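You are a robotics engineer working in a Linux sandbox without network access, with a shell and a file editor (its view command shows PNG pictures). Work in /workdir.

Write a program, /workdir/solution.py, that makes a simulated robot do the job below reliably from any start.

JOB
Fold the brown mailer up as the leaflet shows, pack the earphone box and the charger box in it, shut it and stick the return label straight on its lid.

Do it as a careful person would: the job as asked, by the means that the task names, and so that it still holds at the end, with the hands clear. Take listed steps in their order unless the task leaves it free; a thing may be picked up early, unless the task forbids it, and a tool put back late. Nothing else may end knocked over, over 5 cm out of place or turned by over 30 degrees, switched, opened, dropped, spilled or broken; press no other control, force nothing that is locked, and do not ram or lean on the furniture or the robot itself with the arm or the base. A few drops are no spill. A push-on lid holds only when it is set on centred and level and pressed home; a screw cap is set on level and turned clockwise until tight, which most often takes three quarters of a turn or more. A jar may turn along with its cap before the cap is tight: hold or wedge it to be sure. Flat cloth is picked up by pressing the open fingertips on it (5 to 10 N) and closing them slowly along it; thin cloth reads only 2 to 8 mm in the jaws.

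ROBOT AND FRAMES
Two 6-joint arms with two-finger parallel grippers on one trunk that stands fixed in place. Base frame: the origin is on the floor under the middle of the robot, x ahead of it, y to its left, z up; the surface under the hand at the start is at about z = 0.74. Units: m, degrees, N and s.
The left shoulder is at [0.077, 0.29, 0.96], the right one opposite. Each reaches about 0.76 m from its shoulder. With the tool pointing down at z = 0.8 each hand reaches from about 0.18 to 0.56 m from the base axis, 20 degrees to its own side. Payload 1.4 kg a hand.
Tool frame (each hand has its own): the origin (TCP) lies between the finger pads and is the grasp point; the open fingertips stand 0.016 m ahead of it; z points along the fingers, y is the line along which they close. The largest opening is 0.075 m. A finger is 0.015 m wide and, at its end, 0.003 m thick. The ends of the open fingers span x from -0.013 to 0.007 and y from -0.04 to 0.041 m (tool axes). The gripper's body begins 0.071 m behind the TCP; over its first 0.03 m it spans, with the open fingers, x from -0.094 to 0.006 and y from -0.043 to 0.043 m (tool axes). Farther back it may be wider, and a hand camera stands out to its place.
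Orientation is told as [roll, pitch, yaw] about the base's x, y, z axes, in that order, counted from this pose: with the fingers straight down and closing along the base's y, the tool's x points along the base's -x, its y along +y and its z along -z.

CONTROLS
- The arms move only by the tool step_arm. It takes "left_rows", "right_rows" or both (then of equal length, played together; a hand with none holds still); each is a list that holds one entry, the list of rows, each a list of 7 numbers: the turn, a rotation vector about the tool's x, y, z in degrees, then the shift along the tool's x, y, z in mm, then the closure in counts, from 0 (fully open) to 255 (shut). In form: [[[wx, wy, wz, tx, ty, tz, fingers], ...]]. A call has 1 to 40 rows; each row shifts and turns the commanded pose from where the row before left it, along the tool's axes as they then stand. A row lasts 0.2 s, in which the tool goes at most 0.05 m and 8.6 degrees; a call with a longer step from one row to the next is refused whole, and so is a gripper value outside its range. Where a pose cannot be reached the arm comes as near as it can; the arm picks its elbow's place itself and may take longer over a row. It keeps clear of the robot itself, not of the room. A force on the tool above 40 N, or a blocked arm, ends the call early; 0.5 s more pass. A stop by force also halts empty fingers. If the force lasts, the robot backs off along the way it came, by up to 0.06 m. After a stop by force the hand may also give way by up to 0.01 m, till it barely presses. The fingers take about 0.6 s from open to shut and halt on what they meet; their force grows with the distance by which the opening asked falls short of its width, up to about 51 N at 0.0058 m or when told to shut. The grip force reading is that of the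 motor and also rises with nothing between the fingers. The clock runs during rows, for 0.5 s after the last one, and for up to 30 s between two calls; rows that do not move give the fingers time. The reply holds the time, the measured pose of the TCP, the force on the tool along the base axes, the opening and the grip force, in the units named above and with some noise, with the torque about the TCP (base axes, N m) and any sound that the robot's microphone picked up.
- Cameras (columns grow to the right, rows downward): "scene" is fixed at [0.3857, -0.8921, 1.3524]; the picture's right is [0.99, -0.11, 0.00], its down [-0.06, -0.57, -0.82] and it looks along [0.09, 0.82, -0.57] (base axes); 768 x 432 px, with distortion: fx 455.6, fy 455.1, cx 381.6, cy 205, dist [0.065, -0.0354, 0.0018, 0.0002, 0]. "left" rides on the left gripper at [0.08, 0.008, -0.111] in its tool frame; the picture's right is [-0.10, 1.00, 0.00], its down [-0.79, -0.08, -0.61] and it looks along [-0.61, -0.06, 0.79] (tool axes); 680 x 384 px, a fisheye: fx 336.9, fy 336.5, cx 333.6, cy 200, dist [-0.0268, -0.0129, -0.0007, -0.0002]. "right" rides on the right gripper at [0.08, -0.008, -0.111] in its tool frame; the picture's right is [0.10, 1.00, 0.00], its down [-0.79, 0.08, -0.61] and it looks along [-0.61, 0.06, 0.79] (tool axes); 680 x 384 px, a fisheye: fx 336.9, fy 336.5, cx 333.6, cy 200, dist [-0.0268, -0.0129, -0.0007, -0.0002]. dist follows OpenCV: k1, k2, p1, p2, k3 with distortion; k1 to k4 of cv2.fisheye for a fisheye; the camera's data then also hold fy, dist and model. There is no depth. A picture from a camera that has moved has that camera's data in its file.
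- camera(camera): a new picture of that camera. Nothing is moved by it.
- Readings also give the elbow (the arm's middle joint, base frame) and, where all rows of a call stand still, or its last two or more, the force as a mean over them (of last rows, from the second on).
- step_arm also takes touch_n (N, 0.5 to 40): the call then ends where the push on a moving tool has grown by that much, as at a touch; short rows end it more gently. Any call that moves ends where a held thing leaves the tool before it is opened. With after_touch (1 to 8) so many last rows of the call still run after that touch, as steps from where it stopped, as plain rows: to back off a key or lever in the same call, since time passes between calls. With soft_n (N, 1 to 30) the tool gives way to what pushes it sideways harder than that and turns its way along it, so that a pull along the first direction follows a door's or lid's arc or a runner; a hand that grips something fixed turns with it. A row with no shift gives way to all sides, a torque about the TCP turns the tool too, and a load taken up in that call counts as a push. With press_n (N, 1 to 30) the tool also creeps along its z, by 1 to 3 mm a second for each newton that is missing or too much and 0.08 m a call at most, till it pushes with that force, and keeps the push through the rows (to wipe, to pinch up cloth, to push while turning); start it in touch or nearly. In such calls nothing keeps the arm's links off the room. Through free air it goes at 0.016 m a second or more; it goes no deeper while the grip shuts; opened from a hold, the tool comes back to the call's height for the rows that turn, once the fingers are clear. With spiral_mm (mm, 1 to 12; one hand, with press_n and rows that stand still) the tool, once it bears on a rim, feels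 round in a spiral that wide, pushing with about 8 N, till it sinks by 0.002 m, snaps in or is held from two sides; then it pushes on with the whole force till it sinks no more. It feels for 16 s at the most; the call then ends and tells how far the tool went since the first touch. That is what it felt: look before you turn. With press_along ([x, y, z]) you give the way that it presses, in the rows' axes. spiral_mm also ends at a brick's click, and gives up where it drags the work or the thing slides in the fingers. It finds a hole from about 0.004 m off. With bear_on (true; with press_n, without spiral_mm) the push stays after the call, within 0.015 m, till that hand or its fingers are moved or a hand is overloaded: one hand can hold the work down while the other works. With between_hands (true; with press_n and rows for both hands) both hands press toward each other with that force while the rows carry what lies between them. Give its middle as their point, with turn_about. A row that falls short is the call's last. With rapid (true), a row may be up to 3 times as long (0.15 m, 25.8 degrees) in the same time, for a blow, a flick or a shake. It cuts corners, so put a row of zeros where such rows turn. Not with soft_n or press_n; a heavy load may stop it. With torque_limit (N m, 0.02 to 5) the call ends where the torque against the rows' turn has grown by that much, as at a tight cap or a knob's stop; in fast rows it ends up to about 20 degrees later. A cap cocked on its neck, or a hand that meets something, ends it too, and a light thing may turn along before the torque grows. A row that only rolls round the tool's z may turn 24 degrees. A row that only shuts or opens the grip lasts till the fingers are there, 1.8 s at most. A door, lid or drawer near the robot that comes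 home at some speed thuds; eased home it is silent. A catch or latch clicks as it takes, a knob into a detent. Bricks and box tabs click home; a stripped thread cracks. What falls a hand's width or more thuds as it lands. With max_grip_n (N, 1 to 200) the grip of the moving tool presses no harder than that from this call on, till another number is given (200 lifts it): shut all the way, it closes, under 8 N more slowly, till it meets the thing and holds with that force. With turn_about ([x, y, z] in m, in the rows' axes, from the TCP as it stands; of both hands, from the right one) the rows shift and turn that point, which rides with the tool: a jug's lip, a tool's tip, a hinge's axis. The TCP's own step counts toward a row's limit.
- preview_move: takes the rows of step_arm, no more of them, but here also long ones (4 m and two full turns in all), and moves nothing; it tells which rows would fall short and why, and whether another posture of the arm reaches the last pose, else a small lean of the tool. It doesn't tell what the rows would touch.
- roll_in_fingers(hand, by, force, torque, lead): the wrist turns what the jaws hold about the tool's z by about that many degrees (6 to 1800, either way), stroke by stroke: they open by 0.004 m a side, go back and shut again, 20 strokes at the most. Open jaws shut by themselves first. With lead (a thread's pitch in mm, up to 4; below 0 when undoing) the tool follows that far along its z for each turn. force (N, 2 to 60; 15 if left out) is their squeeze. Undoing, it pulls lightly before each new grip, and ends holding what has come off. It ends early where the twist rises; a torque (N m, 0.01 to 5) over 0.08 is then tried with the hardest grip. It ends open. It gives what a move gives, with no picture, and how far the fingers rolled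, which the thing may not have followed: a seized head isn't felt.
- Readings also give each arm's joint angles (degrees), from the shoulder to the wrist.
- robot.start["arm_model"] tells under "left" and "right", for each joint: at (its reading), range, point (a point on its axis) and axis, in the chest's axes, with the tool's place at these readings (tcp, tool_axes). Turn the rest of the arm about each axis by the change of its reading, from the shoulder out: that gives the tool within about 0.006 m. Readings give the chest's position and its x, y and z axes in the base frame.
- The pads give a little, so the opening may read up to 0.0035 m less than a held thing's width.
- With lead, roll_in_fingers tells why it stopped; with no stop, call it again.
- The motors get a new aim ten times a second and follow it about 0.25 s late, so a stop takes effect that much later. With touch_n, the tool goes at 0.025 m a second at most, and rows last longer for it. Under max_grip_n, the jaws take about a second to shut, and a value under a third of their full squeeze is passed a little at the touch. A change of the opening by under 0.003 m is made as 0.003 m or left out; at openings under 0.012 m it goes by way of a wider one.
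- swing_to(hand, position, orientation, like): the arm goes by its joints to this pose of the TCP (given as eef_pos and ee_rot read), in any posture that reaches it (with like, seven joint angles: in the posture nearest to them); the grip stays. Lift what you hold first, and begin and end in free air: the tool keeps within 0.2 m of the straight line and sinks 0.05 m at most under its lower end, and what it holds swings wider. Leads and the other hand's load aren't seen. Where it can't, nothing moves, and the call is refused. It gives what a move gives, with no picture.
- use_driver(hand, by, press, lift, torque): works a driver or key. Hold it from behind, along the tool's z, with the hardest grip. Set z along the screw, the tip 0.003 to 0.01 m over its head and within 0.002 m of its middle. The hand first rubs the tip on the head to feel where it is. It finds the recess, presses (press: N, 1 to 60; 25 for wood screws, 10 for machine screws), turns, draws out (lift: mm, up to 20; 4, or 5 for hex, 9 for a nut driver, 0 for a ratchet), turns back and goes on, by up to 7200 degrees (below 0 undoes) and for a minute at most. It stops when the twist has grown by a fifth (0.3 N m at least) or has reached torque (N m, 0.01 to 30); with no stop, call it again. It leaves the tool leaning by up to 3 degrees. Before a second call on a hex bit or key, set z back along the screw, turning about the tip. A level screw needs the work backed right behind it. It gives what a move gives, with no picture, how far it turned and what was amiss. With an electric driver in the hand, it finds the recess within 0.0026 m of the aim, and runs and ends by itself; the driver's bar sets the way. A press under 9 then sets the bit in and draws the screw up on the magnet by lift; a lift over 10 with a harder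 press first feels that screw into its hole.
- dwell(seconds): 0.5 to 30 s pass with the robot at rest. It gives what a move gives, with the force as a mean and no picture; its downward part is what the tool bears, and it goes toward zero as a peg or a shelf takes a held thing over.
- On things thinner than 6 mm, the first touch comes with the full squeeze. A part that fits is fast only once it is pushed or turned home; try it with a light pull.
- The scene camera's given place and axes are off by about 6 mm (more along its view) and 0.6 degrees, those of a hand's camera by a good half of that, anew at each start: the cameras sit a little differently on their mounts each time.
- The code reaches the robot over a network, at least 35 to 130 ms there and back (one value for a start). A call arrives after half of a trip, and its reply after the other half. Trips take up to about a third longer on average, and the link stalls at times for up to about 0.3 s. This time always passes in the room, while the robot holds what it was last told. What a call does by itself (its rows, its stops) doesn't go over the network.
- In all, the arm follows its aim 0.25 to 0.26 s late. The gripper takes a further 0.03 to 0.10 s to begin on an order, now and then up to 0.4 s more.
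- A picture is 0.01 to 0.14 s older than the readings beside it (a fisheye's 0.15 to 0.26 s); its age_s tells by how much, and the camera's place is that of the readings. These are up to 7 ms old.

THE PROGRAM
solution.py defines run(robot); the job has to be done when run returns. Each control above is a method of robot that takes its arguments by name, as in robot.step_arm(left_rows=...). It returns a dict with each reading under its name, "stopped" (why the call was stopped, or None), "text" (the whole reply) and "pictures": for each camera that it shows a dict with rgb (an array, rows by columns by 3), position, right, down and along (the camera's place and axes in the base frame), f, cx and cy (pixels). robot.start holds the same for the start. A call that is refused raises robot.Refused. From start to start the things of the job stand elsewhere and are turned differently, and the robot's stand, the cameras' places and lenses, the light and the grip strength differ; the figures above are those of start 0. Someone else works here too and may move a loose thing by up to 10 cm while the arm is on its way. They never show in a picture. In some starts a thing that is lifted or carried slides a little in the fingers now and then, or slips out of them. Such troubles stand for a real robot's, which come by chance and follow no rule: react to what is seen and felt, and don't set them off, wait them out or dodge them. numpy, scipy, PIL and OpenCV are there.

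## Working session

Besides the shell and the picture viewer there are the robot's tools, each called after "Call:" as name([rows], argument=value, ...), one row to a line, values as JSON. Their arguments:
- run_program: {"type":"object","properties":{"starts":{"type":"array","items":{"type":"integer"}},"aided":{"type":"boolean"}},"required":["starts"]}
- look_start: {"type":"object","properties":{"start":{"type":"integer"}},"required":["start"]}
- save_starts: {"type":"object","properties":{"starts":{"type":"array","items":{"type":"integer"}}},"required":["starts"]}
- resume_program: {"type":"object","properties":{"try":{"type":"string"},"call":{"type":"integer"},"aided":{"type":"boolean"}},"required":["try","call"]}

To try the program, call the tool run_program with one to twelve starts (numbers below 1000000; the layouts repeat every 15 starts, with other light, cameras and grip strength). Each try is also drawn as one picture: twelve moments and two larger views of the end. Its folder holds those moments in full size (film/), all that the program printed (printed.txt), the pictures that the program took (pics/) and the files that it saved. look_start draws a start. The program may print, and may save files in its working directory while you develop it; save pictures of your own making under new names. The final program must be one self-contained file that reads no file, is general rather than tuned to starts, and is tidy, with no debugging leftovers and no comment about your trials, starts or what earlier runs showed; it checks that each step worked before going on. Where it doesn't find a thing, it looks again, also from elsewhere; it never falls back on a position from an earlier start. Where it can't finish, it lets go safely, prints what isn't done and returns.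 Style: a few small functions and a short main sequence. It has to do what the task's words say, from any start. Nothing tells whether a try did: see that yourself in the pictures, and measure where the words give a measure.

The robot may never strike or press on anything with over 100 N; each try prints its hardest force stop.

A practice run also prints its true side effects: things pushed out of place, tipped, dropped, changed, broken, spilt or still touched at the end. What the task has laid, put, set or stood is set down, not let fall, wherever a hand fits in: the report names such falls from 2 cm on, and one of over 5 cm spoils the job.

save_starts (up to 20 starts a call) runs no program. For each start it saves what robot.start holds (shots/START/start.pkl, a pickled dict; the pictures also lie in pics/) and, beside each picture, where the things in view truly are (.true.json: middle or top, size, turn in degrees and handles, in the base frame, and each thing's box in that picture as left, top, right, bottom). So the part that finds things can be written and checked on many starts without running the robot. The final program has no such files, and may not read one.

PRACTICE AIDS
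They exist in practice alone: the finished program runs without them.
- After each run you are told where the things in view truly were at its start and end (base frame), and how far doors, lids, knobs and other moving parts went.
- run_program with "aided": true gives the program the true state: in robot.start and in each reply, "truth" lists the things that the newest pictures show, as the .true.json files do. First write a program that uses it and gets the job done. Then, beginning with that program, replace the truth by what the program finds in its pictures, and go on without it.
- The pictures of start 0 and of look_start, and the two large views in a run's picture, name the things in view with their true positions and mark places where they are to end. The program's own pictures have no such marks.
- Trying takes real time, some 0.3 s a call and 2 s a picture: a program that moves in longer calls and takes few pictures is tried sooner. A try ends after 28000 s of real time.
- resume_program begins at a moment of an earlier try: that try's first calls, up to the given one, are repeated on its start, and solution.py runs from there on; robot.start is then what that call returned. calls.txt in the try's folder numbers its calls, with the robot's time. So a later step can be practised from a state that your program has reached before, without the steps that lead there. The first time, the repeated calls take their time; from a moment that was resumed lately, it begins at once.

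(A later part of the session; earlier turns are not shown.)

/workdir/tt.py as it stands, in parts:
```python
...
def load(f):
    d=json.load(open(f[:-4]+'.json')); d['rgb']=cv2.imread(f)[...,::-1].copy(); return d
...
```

Call:
run_program(starts=[8], aided=true)

```text
start 8: the program ran to its end; ended at 59 s after 57 calls; force stops 1, the hardest at 40 N; side effects: none; picture: runs/031_start8/film.png
truly, at the start (base frame, m): brown mailer middle [0.346, -0.119, 0.741], turned -91.0 degrees; earphone box middle [0.285, 0.273, 0.749], turned 2.0 degrees; brown mailer inside top [0.35, -0.119, 0.743], turned -91.0 degrees; charger box middle [0.406, 0.283, 0.75], turned -30.0 degrees; return label middle [0.547, 0.166, 0.815], turned -59.0 degrees; brown mailer left inner wall middle [0.348, 0.081, 0.741], turned to 0.0 degrees (shut 90.0, open 0.0); brown mailer front wall middle [0.256, -0.118, 0.741], turned to 0.0 degrees (shut 90.0, open 0.0); brown mailer left wall top middle [0.348, 0.045, 0.741], turned to 0.0 degrees (shut 90.0, open 0.0); brown mailer left front ear middle [0.259, -0.003, 0.741], turned to -0.0 degrees (shut 90.0, open 0.0); brown mailer left outer wall middle [0.347, 0.008, 0.741], turned to -0.0 degrees (shut 90.0, open 0.0); brown mailer right front ear middle [0.257, -0.233, 0.741], turned to -0.0 degrees (shut 90.0, open 0.0); label feeder middle [0.582, 0.187, 0.777], turned -59.0 degrees; brown mailer right outer wall middle [0.345, -0.246, 0.741], turned to -0.0 degrees (shut 90.0, open 0.0); brown mailer back wall middle [0.436, -0.12, 0.741], turned to -0.0 degrees (shut 90.0, open 0.0); brown mailer left back ear middle [0.436, -0.005, 0.741], turned to 0.0 degrees (shut 90.0, open 0.0); brown mailer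 right wall top middle [0.345, -0.283, 0.741], turned to 0.0 degrees (shut 90.0, open 0.0)
truly, at the end (base frame, m): brown mailer middle [0.346, -0.119, 0.741], turned -91.0 degrees; earphone box middle [0.285, 0.273, 0.749], turned 2.0 degrees; brown mailer inside top [0.35, -0.119, 0.743], turned -91.0 degrees; charger box middle [0.406, 0.283, 0.75], turned -30.0 degrees; return label middle [0.547, 0.166, 0.815], turned -59.0 degrees; brown mailer left outer wall middle [0.347, 0.008, 0.742], turned to 0.0 degrees (shut 90.0, open 0.0); brown mailer left wall top middle [0.348, 0.045, 0.742], turned to -0.0 degrees (shut 90.0, open 0.0); brown mailer left inner wall middle [0.348, 0.081, 0.742], turned to -0.0 degrees (shut 90.0, open 0.0); brown mailer left back ear middle [0.436, -0.005, 0.742], turned to 0.0 degrees (shut 90.0, open 0.0); brown mailer left front ear middle [0.259, -0.003, 0.742], turned to 0.0 degrees (shut 90.0, open 0.0); brown mailer back wall middle [0.436, -0.12, 0.741], turned to 0.0 degrees (shut 90.0, open 0.0); brown mailer right inner wall middle [0.344, -0.319, 0.742], turned to -0.0 degrees (shut 90.0, open 0.0); brown mailer front wall middle [0.256, -0.118, 0.742], turned to -0.0 degrees (shut 90.0, open 0.0); brown mailer right wall top middle [0.345, -0.283, 0.742], turned to -0.0 degrees (shut 90.0, open 0.0); brown mailer left lid wing middle [0.526, -0.014, 0.741], turned to 0.0 degrees (shut 90.0, open 0.0); brown mailer right outer wall middle [0.345, -0.246, 0.742], turned to 0.0 degrees (shut 90.0, open 0.0)
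truly, parts that move: brown mailer left inner wall turns from 90 (shut) to 0 (open) degrees: 0 at the start, 0 to 0 on the way, -0 at the end; brown mailer front wall turns from 90 (shut) to 0 (open) degrees: 0 at the start, 0 to 0 on the way, -0 at the end; brown mailer left wall top turns from 90 (shut) to 0 (open) degrees: 0 at the start, 0 to 0 on the way, -0 at the end; brown mailer left front ear turns from 90 (shut) to 0 (open) degrees: -0 at the start, -0 to -0 on the way, 0 at the end; brown mailer left outer wall turns from 90 (shut) to 0 (open) degrees: -0 at the start, -0 to -0 on the way, 0 at the end; brown mailer right front ear turns from 90 (shut) to 0 (open) degrees: -0 at the start, -0 to -0 on the way, -0 at the end; brown mailer right outer wall turns from 90 (shut) to 0 (open) degrees: -0 at the start, -0 to -0 on the way, 0 at the end; brown mailer back wall turns from 90 (shut) to 0 (open) degrees: -0 at the start, -0 to -0 on the way, 0 at the end
252 260 146 222 153 163 132 292 211   IK SHORT 30 66.0 [('left', array([45.5, 62.4, 18.3, 86.6, 90. , 44.6]))]
236 247   IK SHORT 36 85.2 [('left', array([ 44.9,  71.7,  32.1,  77.3, 110.3,  49.2]))]
162 227 128   IK SHORT 45 4.5 [('left', array([ 44.1,  81.6,   9.1,  86.6,  89.3, -45.1]))]
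199   IK SHORT 48 32.9 [('left', array([ 51.1,  83.7,   8.9,  86.6,  70.2, -40.5]))]
160   NOTE 51 53.2 ['stopped in row 3 (left hand): the force on the tool passed its limit at 40 N (the readings are from after the stop); the commanded pose is now the measured one']
  IK SHORT 51 277.6 [('left', array([ 50.9,  77.1,  26.4,  78. ,  70.1, -40.6]))]
116 182 0.7274966239929199 
 [[-0.5  1.2  0.5  0.9 -0.3  0.6]
 [ 1.4  0.6 -0.8  0.2 -0.1  1. ]
 [-1.8  0.3  0.6 -0.3  1.1 -0.5]
 [-0.6  0.5 -0.9  1.  -1.   0. ]
 [ 0.5 -1.1  1.7  1.9 -0.3  0.2]
 [ 0.3 -0.3  0.  -0.4 -0.4 -1.4]
 [ 0.8  2.   0.  -1.2  0.2 -1.3]
 [ 0.4 -1.2  0.1  0.2 -0.8 -0.2]
 [-0.1 -1.6 -0.2 -0.5  0.2 -0.1]
 [-0.8  1.1  0.1  1.3 -0.5 -0.3]
 [-2.2  0.8 -1.3  0.3  0.2 -0.6]
 [ 0.6  0.8  1.2 -0.1 -0.7 -0.1]
 [ 1.   0.8 -0.4  0.1 -0.1 -0.1]
 [ 2.9 -1.   0.8  1.8  1.6 -0.8]
 [-1.1 -1.   0.4  0.8 -0.2  1.3]
 [-2.1  1.1  2.4 -0.3  0.2  0.5]
 [ 0.2  0.8  0.1 -0.1 -0.   0.4]
 [ 3.  -0.7 -0.9 -0.2  0.1 -0.1]]
[ 353.6 -115.2] -90.0210768907268
[-0.6 -0.7 -0.3 -1.8  0.3 -1.6] [[ -1.   -1.1  -1.2  -1.   -1.  -12.3  -1.   -3.5  -0.8]
 [ -1.4  -1.3  -1.2  -1.4  -1.3  -8.2  -1.3  -2.9  -1.3]
 [ -2.9  -2.6  -2.3  -2.9  -2.8  15.5  -2.8   1.4  -2.9]]
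[-0.4 -1.1  0.1 -3.2 -2.5 -2.1] [[  5.2   5.1 -16.1   5.1   5.1   5.1 -13.9   5.1   5.1]
 [ -2.8  -2.8   6.2  -2.8  -2.7  -2.8  -6.   -2.8  -2.8]
 [ -6.8  -6.5  17.1  -6.5  -6.3  -6.4  11.2  -6.4  -6.5]]
CHECKPOINT cal call 57 t 59.0
```

```bash
cd /workdir; cat top.py; python top.py; python - <<'E'
import json,glob
for k in range(15):
    T={}
    for f in glob.glob('shots/%d/pics/*.true.json'%k):
        d=json.load(open(f)); d=d if isinstance(d,list) else d.get('things',d)
        for t in d: T[t['name']]=t
    print(k,' '.join('%s (%.2f,%.2f,%d)'%(n.split()[-1][:6] if 'box' not in n else n[:3],*T[n]['centre'][:2],T[n]['yaw']) for n in ('brown mailer','earphone box','charger box','label feeder') if n in T),[n for n in T if 'mailer' not in n and n not in('earphone box','charger box','label feeder','return label')])
E
```

```text
import pickle,json,glob,sys
from core import *
import vis
ims=[]
for i in range(15):
    st=pickle.load(open(f'shots/{i}/start.pkl','rb')); p=st['pictures']['scene']
    S=300; xs=np.arange(1.0,0.0,-1/S); ys=np.arange(.6,-.7,-1/S)
    G=np.stack(np.broadcast_arrays(xs[:,None],ys[None],TABLE),-1)
    uv=project(p,camera_pose(p),G.reshape(-1,3)).reshape(*G.shape[:2],2)
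    im=np.nan_to_num(sample(p['rgb'].astype(np.float32),uv)); im=(255*(im/255)**.7).astype(np.uint8)[...,::-1].copy()
    px=lambda q:(int((.6-q[1])*S),int((1-q[0])*S))
    for x in np.arange(.2,.9,.2): cv2.line(im,px((x,.6)),px((x,-.7)),(0,200,200),1)
    for y in (-.3,0,.3): cv2.line(im,px((0,y)),px((1,y)),(0,200,200),1)
    T={}
    for f in glob.glob(f'shots/{i}/pics/*.true.json'): T.update({t['name']:t for t in json.load(open(f))['things']})
    m=T['brown mailer']; M=pose(rz(m['yaw']),m['centre']); o=vis.outline()
    cv2.polylines(im,[np.array([px(q) for q in apply(M,np.c_[o,o[:,0]*0])])],True,(0,0,255),1)
    for n,sz,off,col in (('earphone box',(.088,.05),0,(255,255,0)),('charger box',(.08,.046),0,(0,128,255)),('return label',(.12,.118),.04,(255,0,255))):
        if n in T:
            t=T[n]; M=pose(rz(t['yaw']),t['centre']); c=np.array([[1,1,0],[1,-1,0],[-1,-1,0],[-1,1,0]])*[sz[0]/2,sz[1]/2,0]+[0,off,0]
            cv2.polylines(im,[np.array([px(q) for q in apply(M,c)])],True,col,1)
    cv2.putText(im,str(i),(3,20),0,.7,(0,255,0),2); ims.append(im)
ims.append(ims[0]*0)
cv2.imwrite('pics/a.png',np.vstack([np.hstack(ims[i:i+4]) for i in range(0,16,4)]))
0 mailer (0.41,-0.19,-163) ear (0.38,0.15,-128) cha (0.39,0.01,146) []
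1 mailer (0.42,-0.15,-119) ear (0.44,0.12,139) cha (0.54,0.21,85) []
2 mailer (0.48,-0.17,-176) ear (0.36,0.20,2) cha (0.37,0.04,29) feeder (0.56,0.10,-121) []
3 mailer (0.43,-0.14,-165) ear (0.32,0.13,61) cha (0.43,0.07,119) []
4 mailer (0.38,-0.04,-83) ear (0.48,0.30,139) cha (0.58,0.17,-110) []
5 mailer (0.53,-0.33,27) ear (0.48,0.03,94) cha (0.56,0.10,-70) []
6 mailer (0.51,-0.09,97) ear (0.27,0.12,-70) cha (0.34,0.25,39) []
7 mailer (0.44,-0.23,-48) ear (0.36,0.09,-93) cha (0.45,0.08,148) []
8 mailer (0.35,-0.12,-91) ear (0.28,0.27,2) cha (0.41,0.28,-30) feeder (0.58,0.19,-59) []
9 mailer (0.34,-0.13,-66) ear (0.23,0.21,-97) cha (0.41,0.14,-121) []
10 mailer (0.41,-0.16,-68) ear (0.44,0.18,146) cha (0.32,0.16,-137) []
11 mailer (0.47,-0.29,-104) ear (0.39,-0.04,127) cha (0.49,0.07,-168) []
12 mailer (0.36,-0.27,-105) ear (0.31,0.04,-179) cha (0.29,0.17,126) feeder (0.45,0.16,-84) []
13 mailer (0.27,-0.10,-60) ear (0.33,0.17,152) cha (0.28,0.27,148) feeder (0.53,0.21,-73) []
14 mailer (0.42,-0.27,-68) ear (0.39,0.07,163) cha (0.49,0.08,115) []
```

View /workdir/pics/a.png

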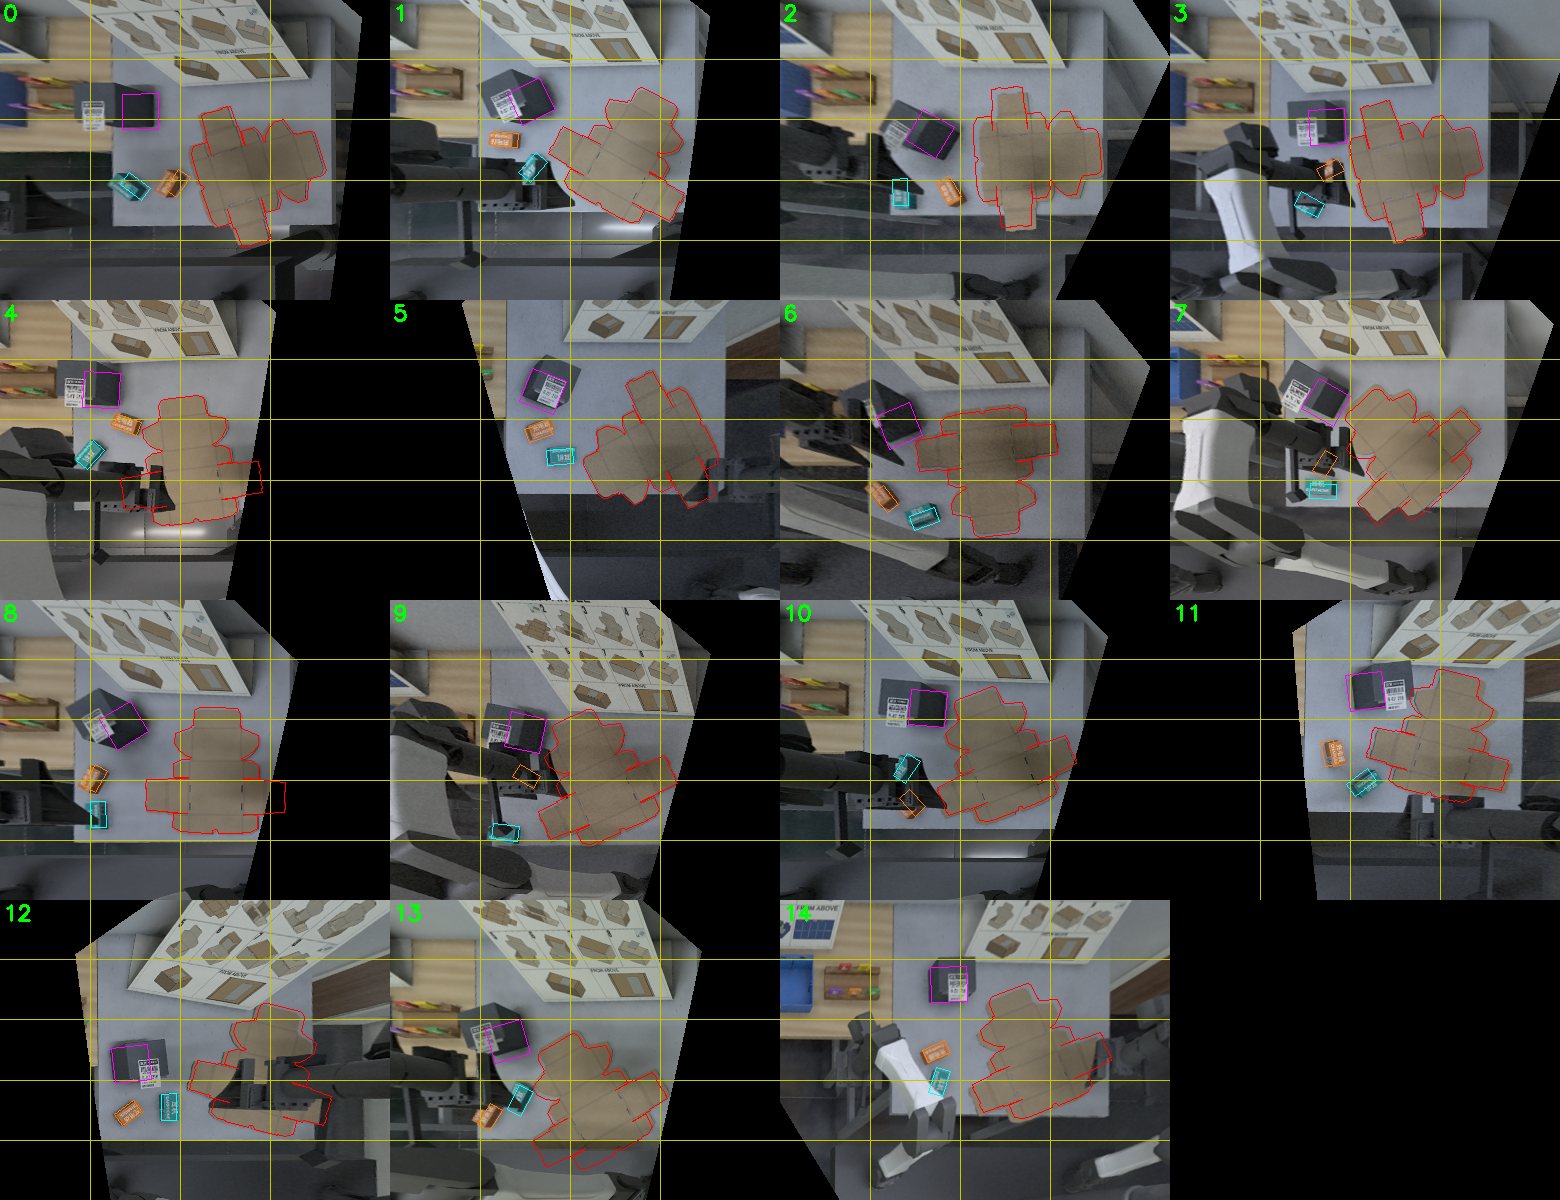

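```bash
cd /workdir && ls -la && wc -l *.py
```

```text
total 7816
drwxr-xr-x  8 agent agent    4096 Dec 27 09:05 .
drwxr-xr-x 22 root  root     4096 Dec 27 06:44 ..
drwxr-xr-x  2 agent agent    4096 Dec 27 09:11 __pycache__
-rw-r--r--  1 agent agent 7831036 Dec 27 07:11 cal.pkl
-rw-r--r--  1 agent agent     670 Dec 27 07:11 cal1.py
-rw-r--r--  1 agent agent    1747 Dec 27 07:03 cal2.py
-rw-r--r--  1 agent agent    2346 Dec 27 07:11 cal3.py
-rw-r--r--  1 agent agent    8868 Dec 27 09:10 core.py
-rw-r--r--  1 agent agent    4402 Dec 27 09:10 dev.py
-rw-r--r--  1 agent agent    1139 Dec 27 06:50 geo.py
-rw-r--r--  1 agent agent     543 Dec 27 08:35 ikt.py
-rw-r--r--  1 agent agent    6750 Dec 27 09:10 job.py
-rw-r--r--  1 agent agent    6677 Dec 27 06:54 lib.py
-rw-r--r--  1 agent agent    7235 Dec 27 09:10 model.py
-rw-r--r--  1 agent agent    1108 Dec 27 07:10 mont.py
-rw-r--r--  1 agent agent    4060 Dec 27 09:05 ops.py
-rwxr-xr-x  1 agent agent      65 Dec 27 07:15 p.sh
drwxr-xr-x  2 agent agent    4096 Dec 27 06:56 pics
drwxr-xr-x 34 agent agent    4096 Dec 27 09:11 runs
drwxr-xr-x 17 agent agent    4096 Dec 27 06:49 shots
-rw-r--r--  1 agent agent     144 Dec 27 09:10 solution.py
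drwxr-xr-x  3 agent agent    4096 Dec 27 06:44 start0
drwxr-xr-x  2 agent agent    4096 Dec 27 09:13 state
-rw-r--r--  1 agent agent     912 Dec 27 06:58 t.py
-rw-r--r--  1 agent agent     812 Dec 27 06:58 t2.py
-rw-r--r--  1 agent agent     454 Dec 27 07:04 t3.py
-rw-r--r--  1 agent agent     773 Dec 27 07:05 t4.py
-rw-r--r--  1 agent agent     854 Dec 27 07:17 t5.py
-rw-r--r--  1 agent agent     732 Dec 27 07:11 t6.py
-rw-r--r--  1 agent agent     598 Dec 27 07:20 t7.py
-rw-r--r--  1 agent agent     765 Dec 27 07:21 t8.py
-rw-r--r--  1 agent agent     539 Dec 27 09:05 t9.py
-rw-r--r--  1 agent agent    1551 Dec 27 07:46 top.py
-rw-r--r--  1 agent agent    1150 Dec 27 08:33 tt.py
-rw-r--r--  1 agent agent    3800 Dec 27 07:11 vis.py
   13 cal1.py
   27 cal2.py
   40 cal3.py
  233 core.py
   69 dev.py
   22 geo.py
   14 ikt.py
  142 job.py
  125 lib.py
  138 model.py
   17 mont.py
   85 ops.py
    5 solution.py
   16 t.py
   21 t2.py
   11 t3.py
   18 t4.py
   14 t5.py
   14 t6.py
   13 t7.py
   15 t8.py
    7 t9.py
   24 top.py
   20 tt.py
   69 vis.py
 1172 total
```

```bash
cd /workdir && cat core.py
```

```text
import cv2
import numpy as np
from scipy.optimize import least_squares
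from scipy.spatial.transform import Rotation

TABLE = 0.74
CARD = 0.003
MM = 0.001
DOWN = np.diag([-1.0, 1.0, -1.0])
FRICTION = np.radians([.25, .68, .55, .35, .42, .36])
STIFFNESS = np.array([80, 80, 80, 10, 10, 10.])
SAG = np.radians([0, .05, .22, .45, .1, .1])


class Failed(Exception):
    pass


# ---------------------------------------------------------------- geometry

def turn(vector):
    return cv2.Rodrigues(np.asarray(vector, float))[0]


def turn_of(R):
    return Rotation.from_matrix(R[:3, :3]).as_rotvec()


def rx(deg):
    return turn([np.radians(deg), 0, 0])


def ry(deg):
    return turn([0, np.radians(deg), 0])


def rz(deg):
    return turn([0, 0, np.radians(deg)])


def pose(R=np.eye(3), p=(0, 0, 0)):
    M = np.eye(4)
    M[:3, :3], M[:3, 3] = R, p
    return M


def inv(M):
    return pose(M[:3, :3].T, -M[:3, :3].T @ M[:3, 3])


def apply(M, points):
    return np.asarray(points, float) @ M[:3, :3].T + M[:3, 3]


def nudge(M, six):
    return M @ pose(turn(six[3:]), six[:3])


def blend(A, B, t):
    return pose(turn(turn_of(B @ inv(A)) * t) @ A[:3, :3], A[:3, 3] + (B[:3, 3] - A[:3, 3]) * t)


def unit(v):
    v = np.asarray(v, float)
    return v / np.linalg.norm(v, axis=-1, keepdims=True)


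def frame(columns):
    U, _, V = np.linalg.svd(np.array(columns, float).T)
    return U @ V


def heading(M):
    return np.degrees(np.arctan2(M[1, 0], M[0, 0]))


def wrap(deg, period=360):
    return (deg + period / 2) % period - period / 2


# ---------------------------------------------------------------- arms

class Arm:
    """Kinematics of one arm, with the calibration from read to true joint angles."""

    def __init__(self, start, side):
        model, real = start['arm_model'][side], [0, 1, 3, 4, 5, 6]
        chest = np.array(start['chest position'])
        self.side = side
        self.sign = 1 if side == 'left' else -1
        self.q0 = np.radians(model['at'])[real]
        self.range = np.radians(model['range'])[real]
        self.points = np.array(model['point'])[real] + chest
        self.axes = unit(np.array(model['axis'])[real])
        self.tool = pose(frame(model['tool_axes']), model['tcp'] + chest)
        self.offset = np.zeros(6)
        self.grip = 0
        self.q = self.q0
        self.read(start)
        self.mount = self.given_mount = inv(self.reading) @ camera_pose(start['pictures'][side])
        self.take_up()

    def chain(self, q):
        M, axes, points = np.eye(4), [], []
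        for axis, point, angle in zip(self.axes, self.points, q - self.q0):
            axes.append(M[:3, :3] @ axis)
            points.append(apply(M, point))
            R = turn(axis * angle)
            M = M @ pose(R, point - R @ point)
        return M @ self.tool, np.array(axes), np.array(points)

    def fk(self, q):
        return self.chain(q)[0]

    def ik(self, M, q, bias=0.0, margin=.025):
        """Joint angles near q for the tool pose M, and the error that is left (m)."""
        weight = np.array([1, 1, 1, .15, .15, .15])
        for _ in range(40):
            F, axes, points = self.chain(q)
            error = np.r_[M[:3, 3] - F[:3, 3], turn_of(M @ inv(F))] * weight
            if np.linalg.norm(error) < 2e-5:
                break
            J = np.vstack([np.cross(axes, F[:3, 3] - points).T, axes.T]) * weight[:, None]
            step = np.linalg.solve(J.T @ J + 5e-5 * np.eye(6), J.T @ error)
            step *= min(1, .5 / np.abs(step).max())
            q = np.clip(q + step, self.range[:, 0] + bias + margin, self.range[:, 1] + bias - margin)
        return q, np.linalg.norm(error)

    def bias(self, q):
        """True less read joint angles: the offsets, and the sag under the arm's own weight."""
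        F, axes, p = self.chain(q)
        loads = [((p[1] + p[2]) / 2, 14, 2), ((p[2] + p[3]) / 2, 10, 3), (p[4], 4.5, 4), ((2 * p[5] + F[:3, 3]) / 3, 9, 6)]
        torque = sum((np.cross(at - p, [0, 0, -weight]) * axes).sum(1) * (np.arange(6) < n) for at, weight, n in loads)
        return self.offset + SAG * torque

    def read(self, reply):
        R = Rotation.from_euler('xyz', reply[self.side + '_ee_rot'], degrees=True).as_matrix() @ DOWN
        self.reading = pose(R, reply[self.side + '_eef_pos'])
        self.q = self.ik(self.reading, np.radians(reply[self.side + '_joint angles'])[[0, 1, 3, 4, 5, 6]], margin=-.1)[0]
        self.opening = reply[self.side + '_opening']
        self.force = np.array(reply[self.side + '_contact_force'])

    def take_up(self):
        """Goes on from where the arm stands, when its commanded pose is not known."""
        self.aim, self.wanted, self.lead, self.push = self.reading, self.q, np.zeros(6), np.zeros(6)

    @property
    def now(self):
        return self.fk(self.q + self.bias(self.q))

    @property
    def goal(self):
        return self.fk(self.wanted + self.bias(self.wanted))

    def reaches(self, M, margin=.06):
        return self.ik(M, self.wanted, self.offset, margin)[1] < 5e-4

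    def advance(self, M, push):
        """The step of the command that takes the tool to the true pose M, pushing with that force.

        Each joint is led by its friction."""
        bias = self.bias(self.wanted)
        q, self.shortfall = self.ik(M, self.wanted + bias, bias)
        q = q - bias
        self.lead = np.clip(self.lead + 4 * (q - self.wanted), -FRICTION, FRICTION)
        F, axes, points = self.chain(q)
        load = (np.cross(axes, apply(F, (0, 0, .016)) - points) @ push[:3] + axes @ push[3:]) / STIFFNESS
        aim = self.fk(np.clip(q + self.lead + load, self.range[:, 0] + .01, self.range[:, 1] - .01))
        step = inv(self.aim) @ aim
        self.aim, self.wanted, self.push = aim, q, push
        return step

    def rows(self, step, parts):
        poses = [blend(np.eye(4), step, i / parts) for i in range(parts + 1)]
        steps = [inv(A) @ B for A, B in zip(poses, poses[1:])]
        return [[*np.degrees(turn_of(S)).tolist(), *(S[:3, 3] / MM).tolist(), self.grip] for S in steps]


# ---------------------------------------------------------------- cameras

def camera_pose(picture):
    return pose(frame([picture['right'], picture['down'], picture['along']]), picture['position'])


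def project(picture, camera, points):
    x, y, z = apply(inv(camera), np.atleast_2d(points)).T
    k = picture['dist']
    if picture['model'] == 'fisheye':
        r = np.hypot(x, y) + 1e-12
        angle = np.arctan2(r, z)
        a2 = np.minimum(angle, 1.4) ** 2
        scale = angle * (1 + a2 * (k[0] + a2 * (k[1] + a2 * (k[2] + a2 * k[3])))) / r
        x, y = x * scale, y * scale
    else:
        x, y = x / np.maximum(z, 1e-3), y / np.maximum(z, 1e-3)
        r2 = np.minimum(x * x + y * y, 1.5)
        scale = 1 + r2 * (k[0] + r2 * (k[1] + r2 * k[4]))
        x, y = (x * scale + 2 * k[2] * x * y + k[3] * (r2 + 2 * x * x),
                y * scale + 2 * k[3] * x * y + k[2] * (r2 + 2 * y * y))
    return np.c_[picture['f'] * x + picture['cx'], picture['fy'] * y + picture['cy']]


def rays(picture, camera, pixels):
    K = np.array([[picture['f'], 0, picture['cx']], [0, picture['fy'], picture['cy']], [0, 0, 1]])
    undo = cv2.fisheye.undistortPoints if picture['model'] == 'fisheye' else cv2.undistortPoints
    xy = undo(np.asarray(pixels, float).reshape(-1, 1, 2), K, np.array(picture['dist'], float)).reshape(-1, 2)
    return unit(np.c_[xy, np.ones(len(xy))] @ camera[:3, :3].T)


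def on_level(picture, camera, pixels, z):
    v = rays(picture, camera, pixels)
    return camera[:3, 3] + v * ((z - camera[2, 3]) / v[:, 2:])


def sample(image, pixels):
    pixels = pixels.astype(np.float32)
    return cv2.remap(image, pixels[..., 0], pixels[..., 1], cv2.INTER_LINEAR, borderValue=(np.nan,) * 3)


def mount_shift(picture, arm):
    """How far the hand camera sits from its given place, from where the two fingertips show."""
    grey, zoom, tips = cv2.GaussianBlur(picture['rgb'].astype(np.float32).mean(2), (0, 0), .5), 6, []
    for side in (-1, 1):
        u, v = project(picture, arm.given_mount, [.0065, side * (arm.opening / 2 + MM), .015])[0].astype(int) - (35, 30)
        patch = cv2.resize(grey[v:v + 70, u:u + 70], None, fx=zoom, fy=zoom, interpolation=cv2.INTER_CUBIC)
        dark = patch < (np.percentile(patch, 3) + np.median(patch)) / 2
        _, labels, stats, _ = cv2.connectedComponentsWithStats(dark.astype(np.uint8))
        rows, columns = np.nonzero(labels == 1 + stats[1:, 4].argmax())
        top = np.array([columns[rows < rows.min() + 3 * zoom].mean(), rows.min()])
        tips.append((top + .5) / zoom - .5 + (u, v))
    a, b = rays(picture, arm.given_mount, tips)
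    depth = np.linalg.lstsq(np.c_[-a, b], [0, arm.opening + 3.2 * MM, 0], rcond=None)[0]
    return (.0065, 0, .015) - arm.given_mount[:3, 3] - (a * depth[0] + b * depth[1]) / 2
```

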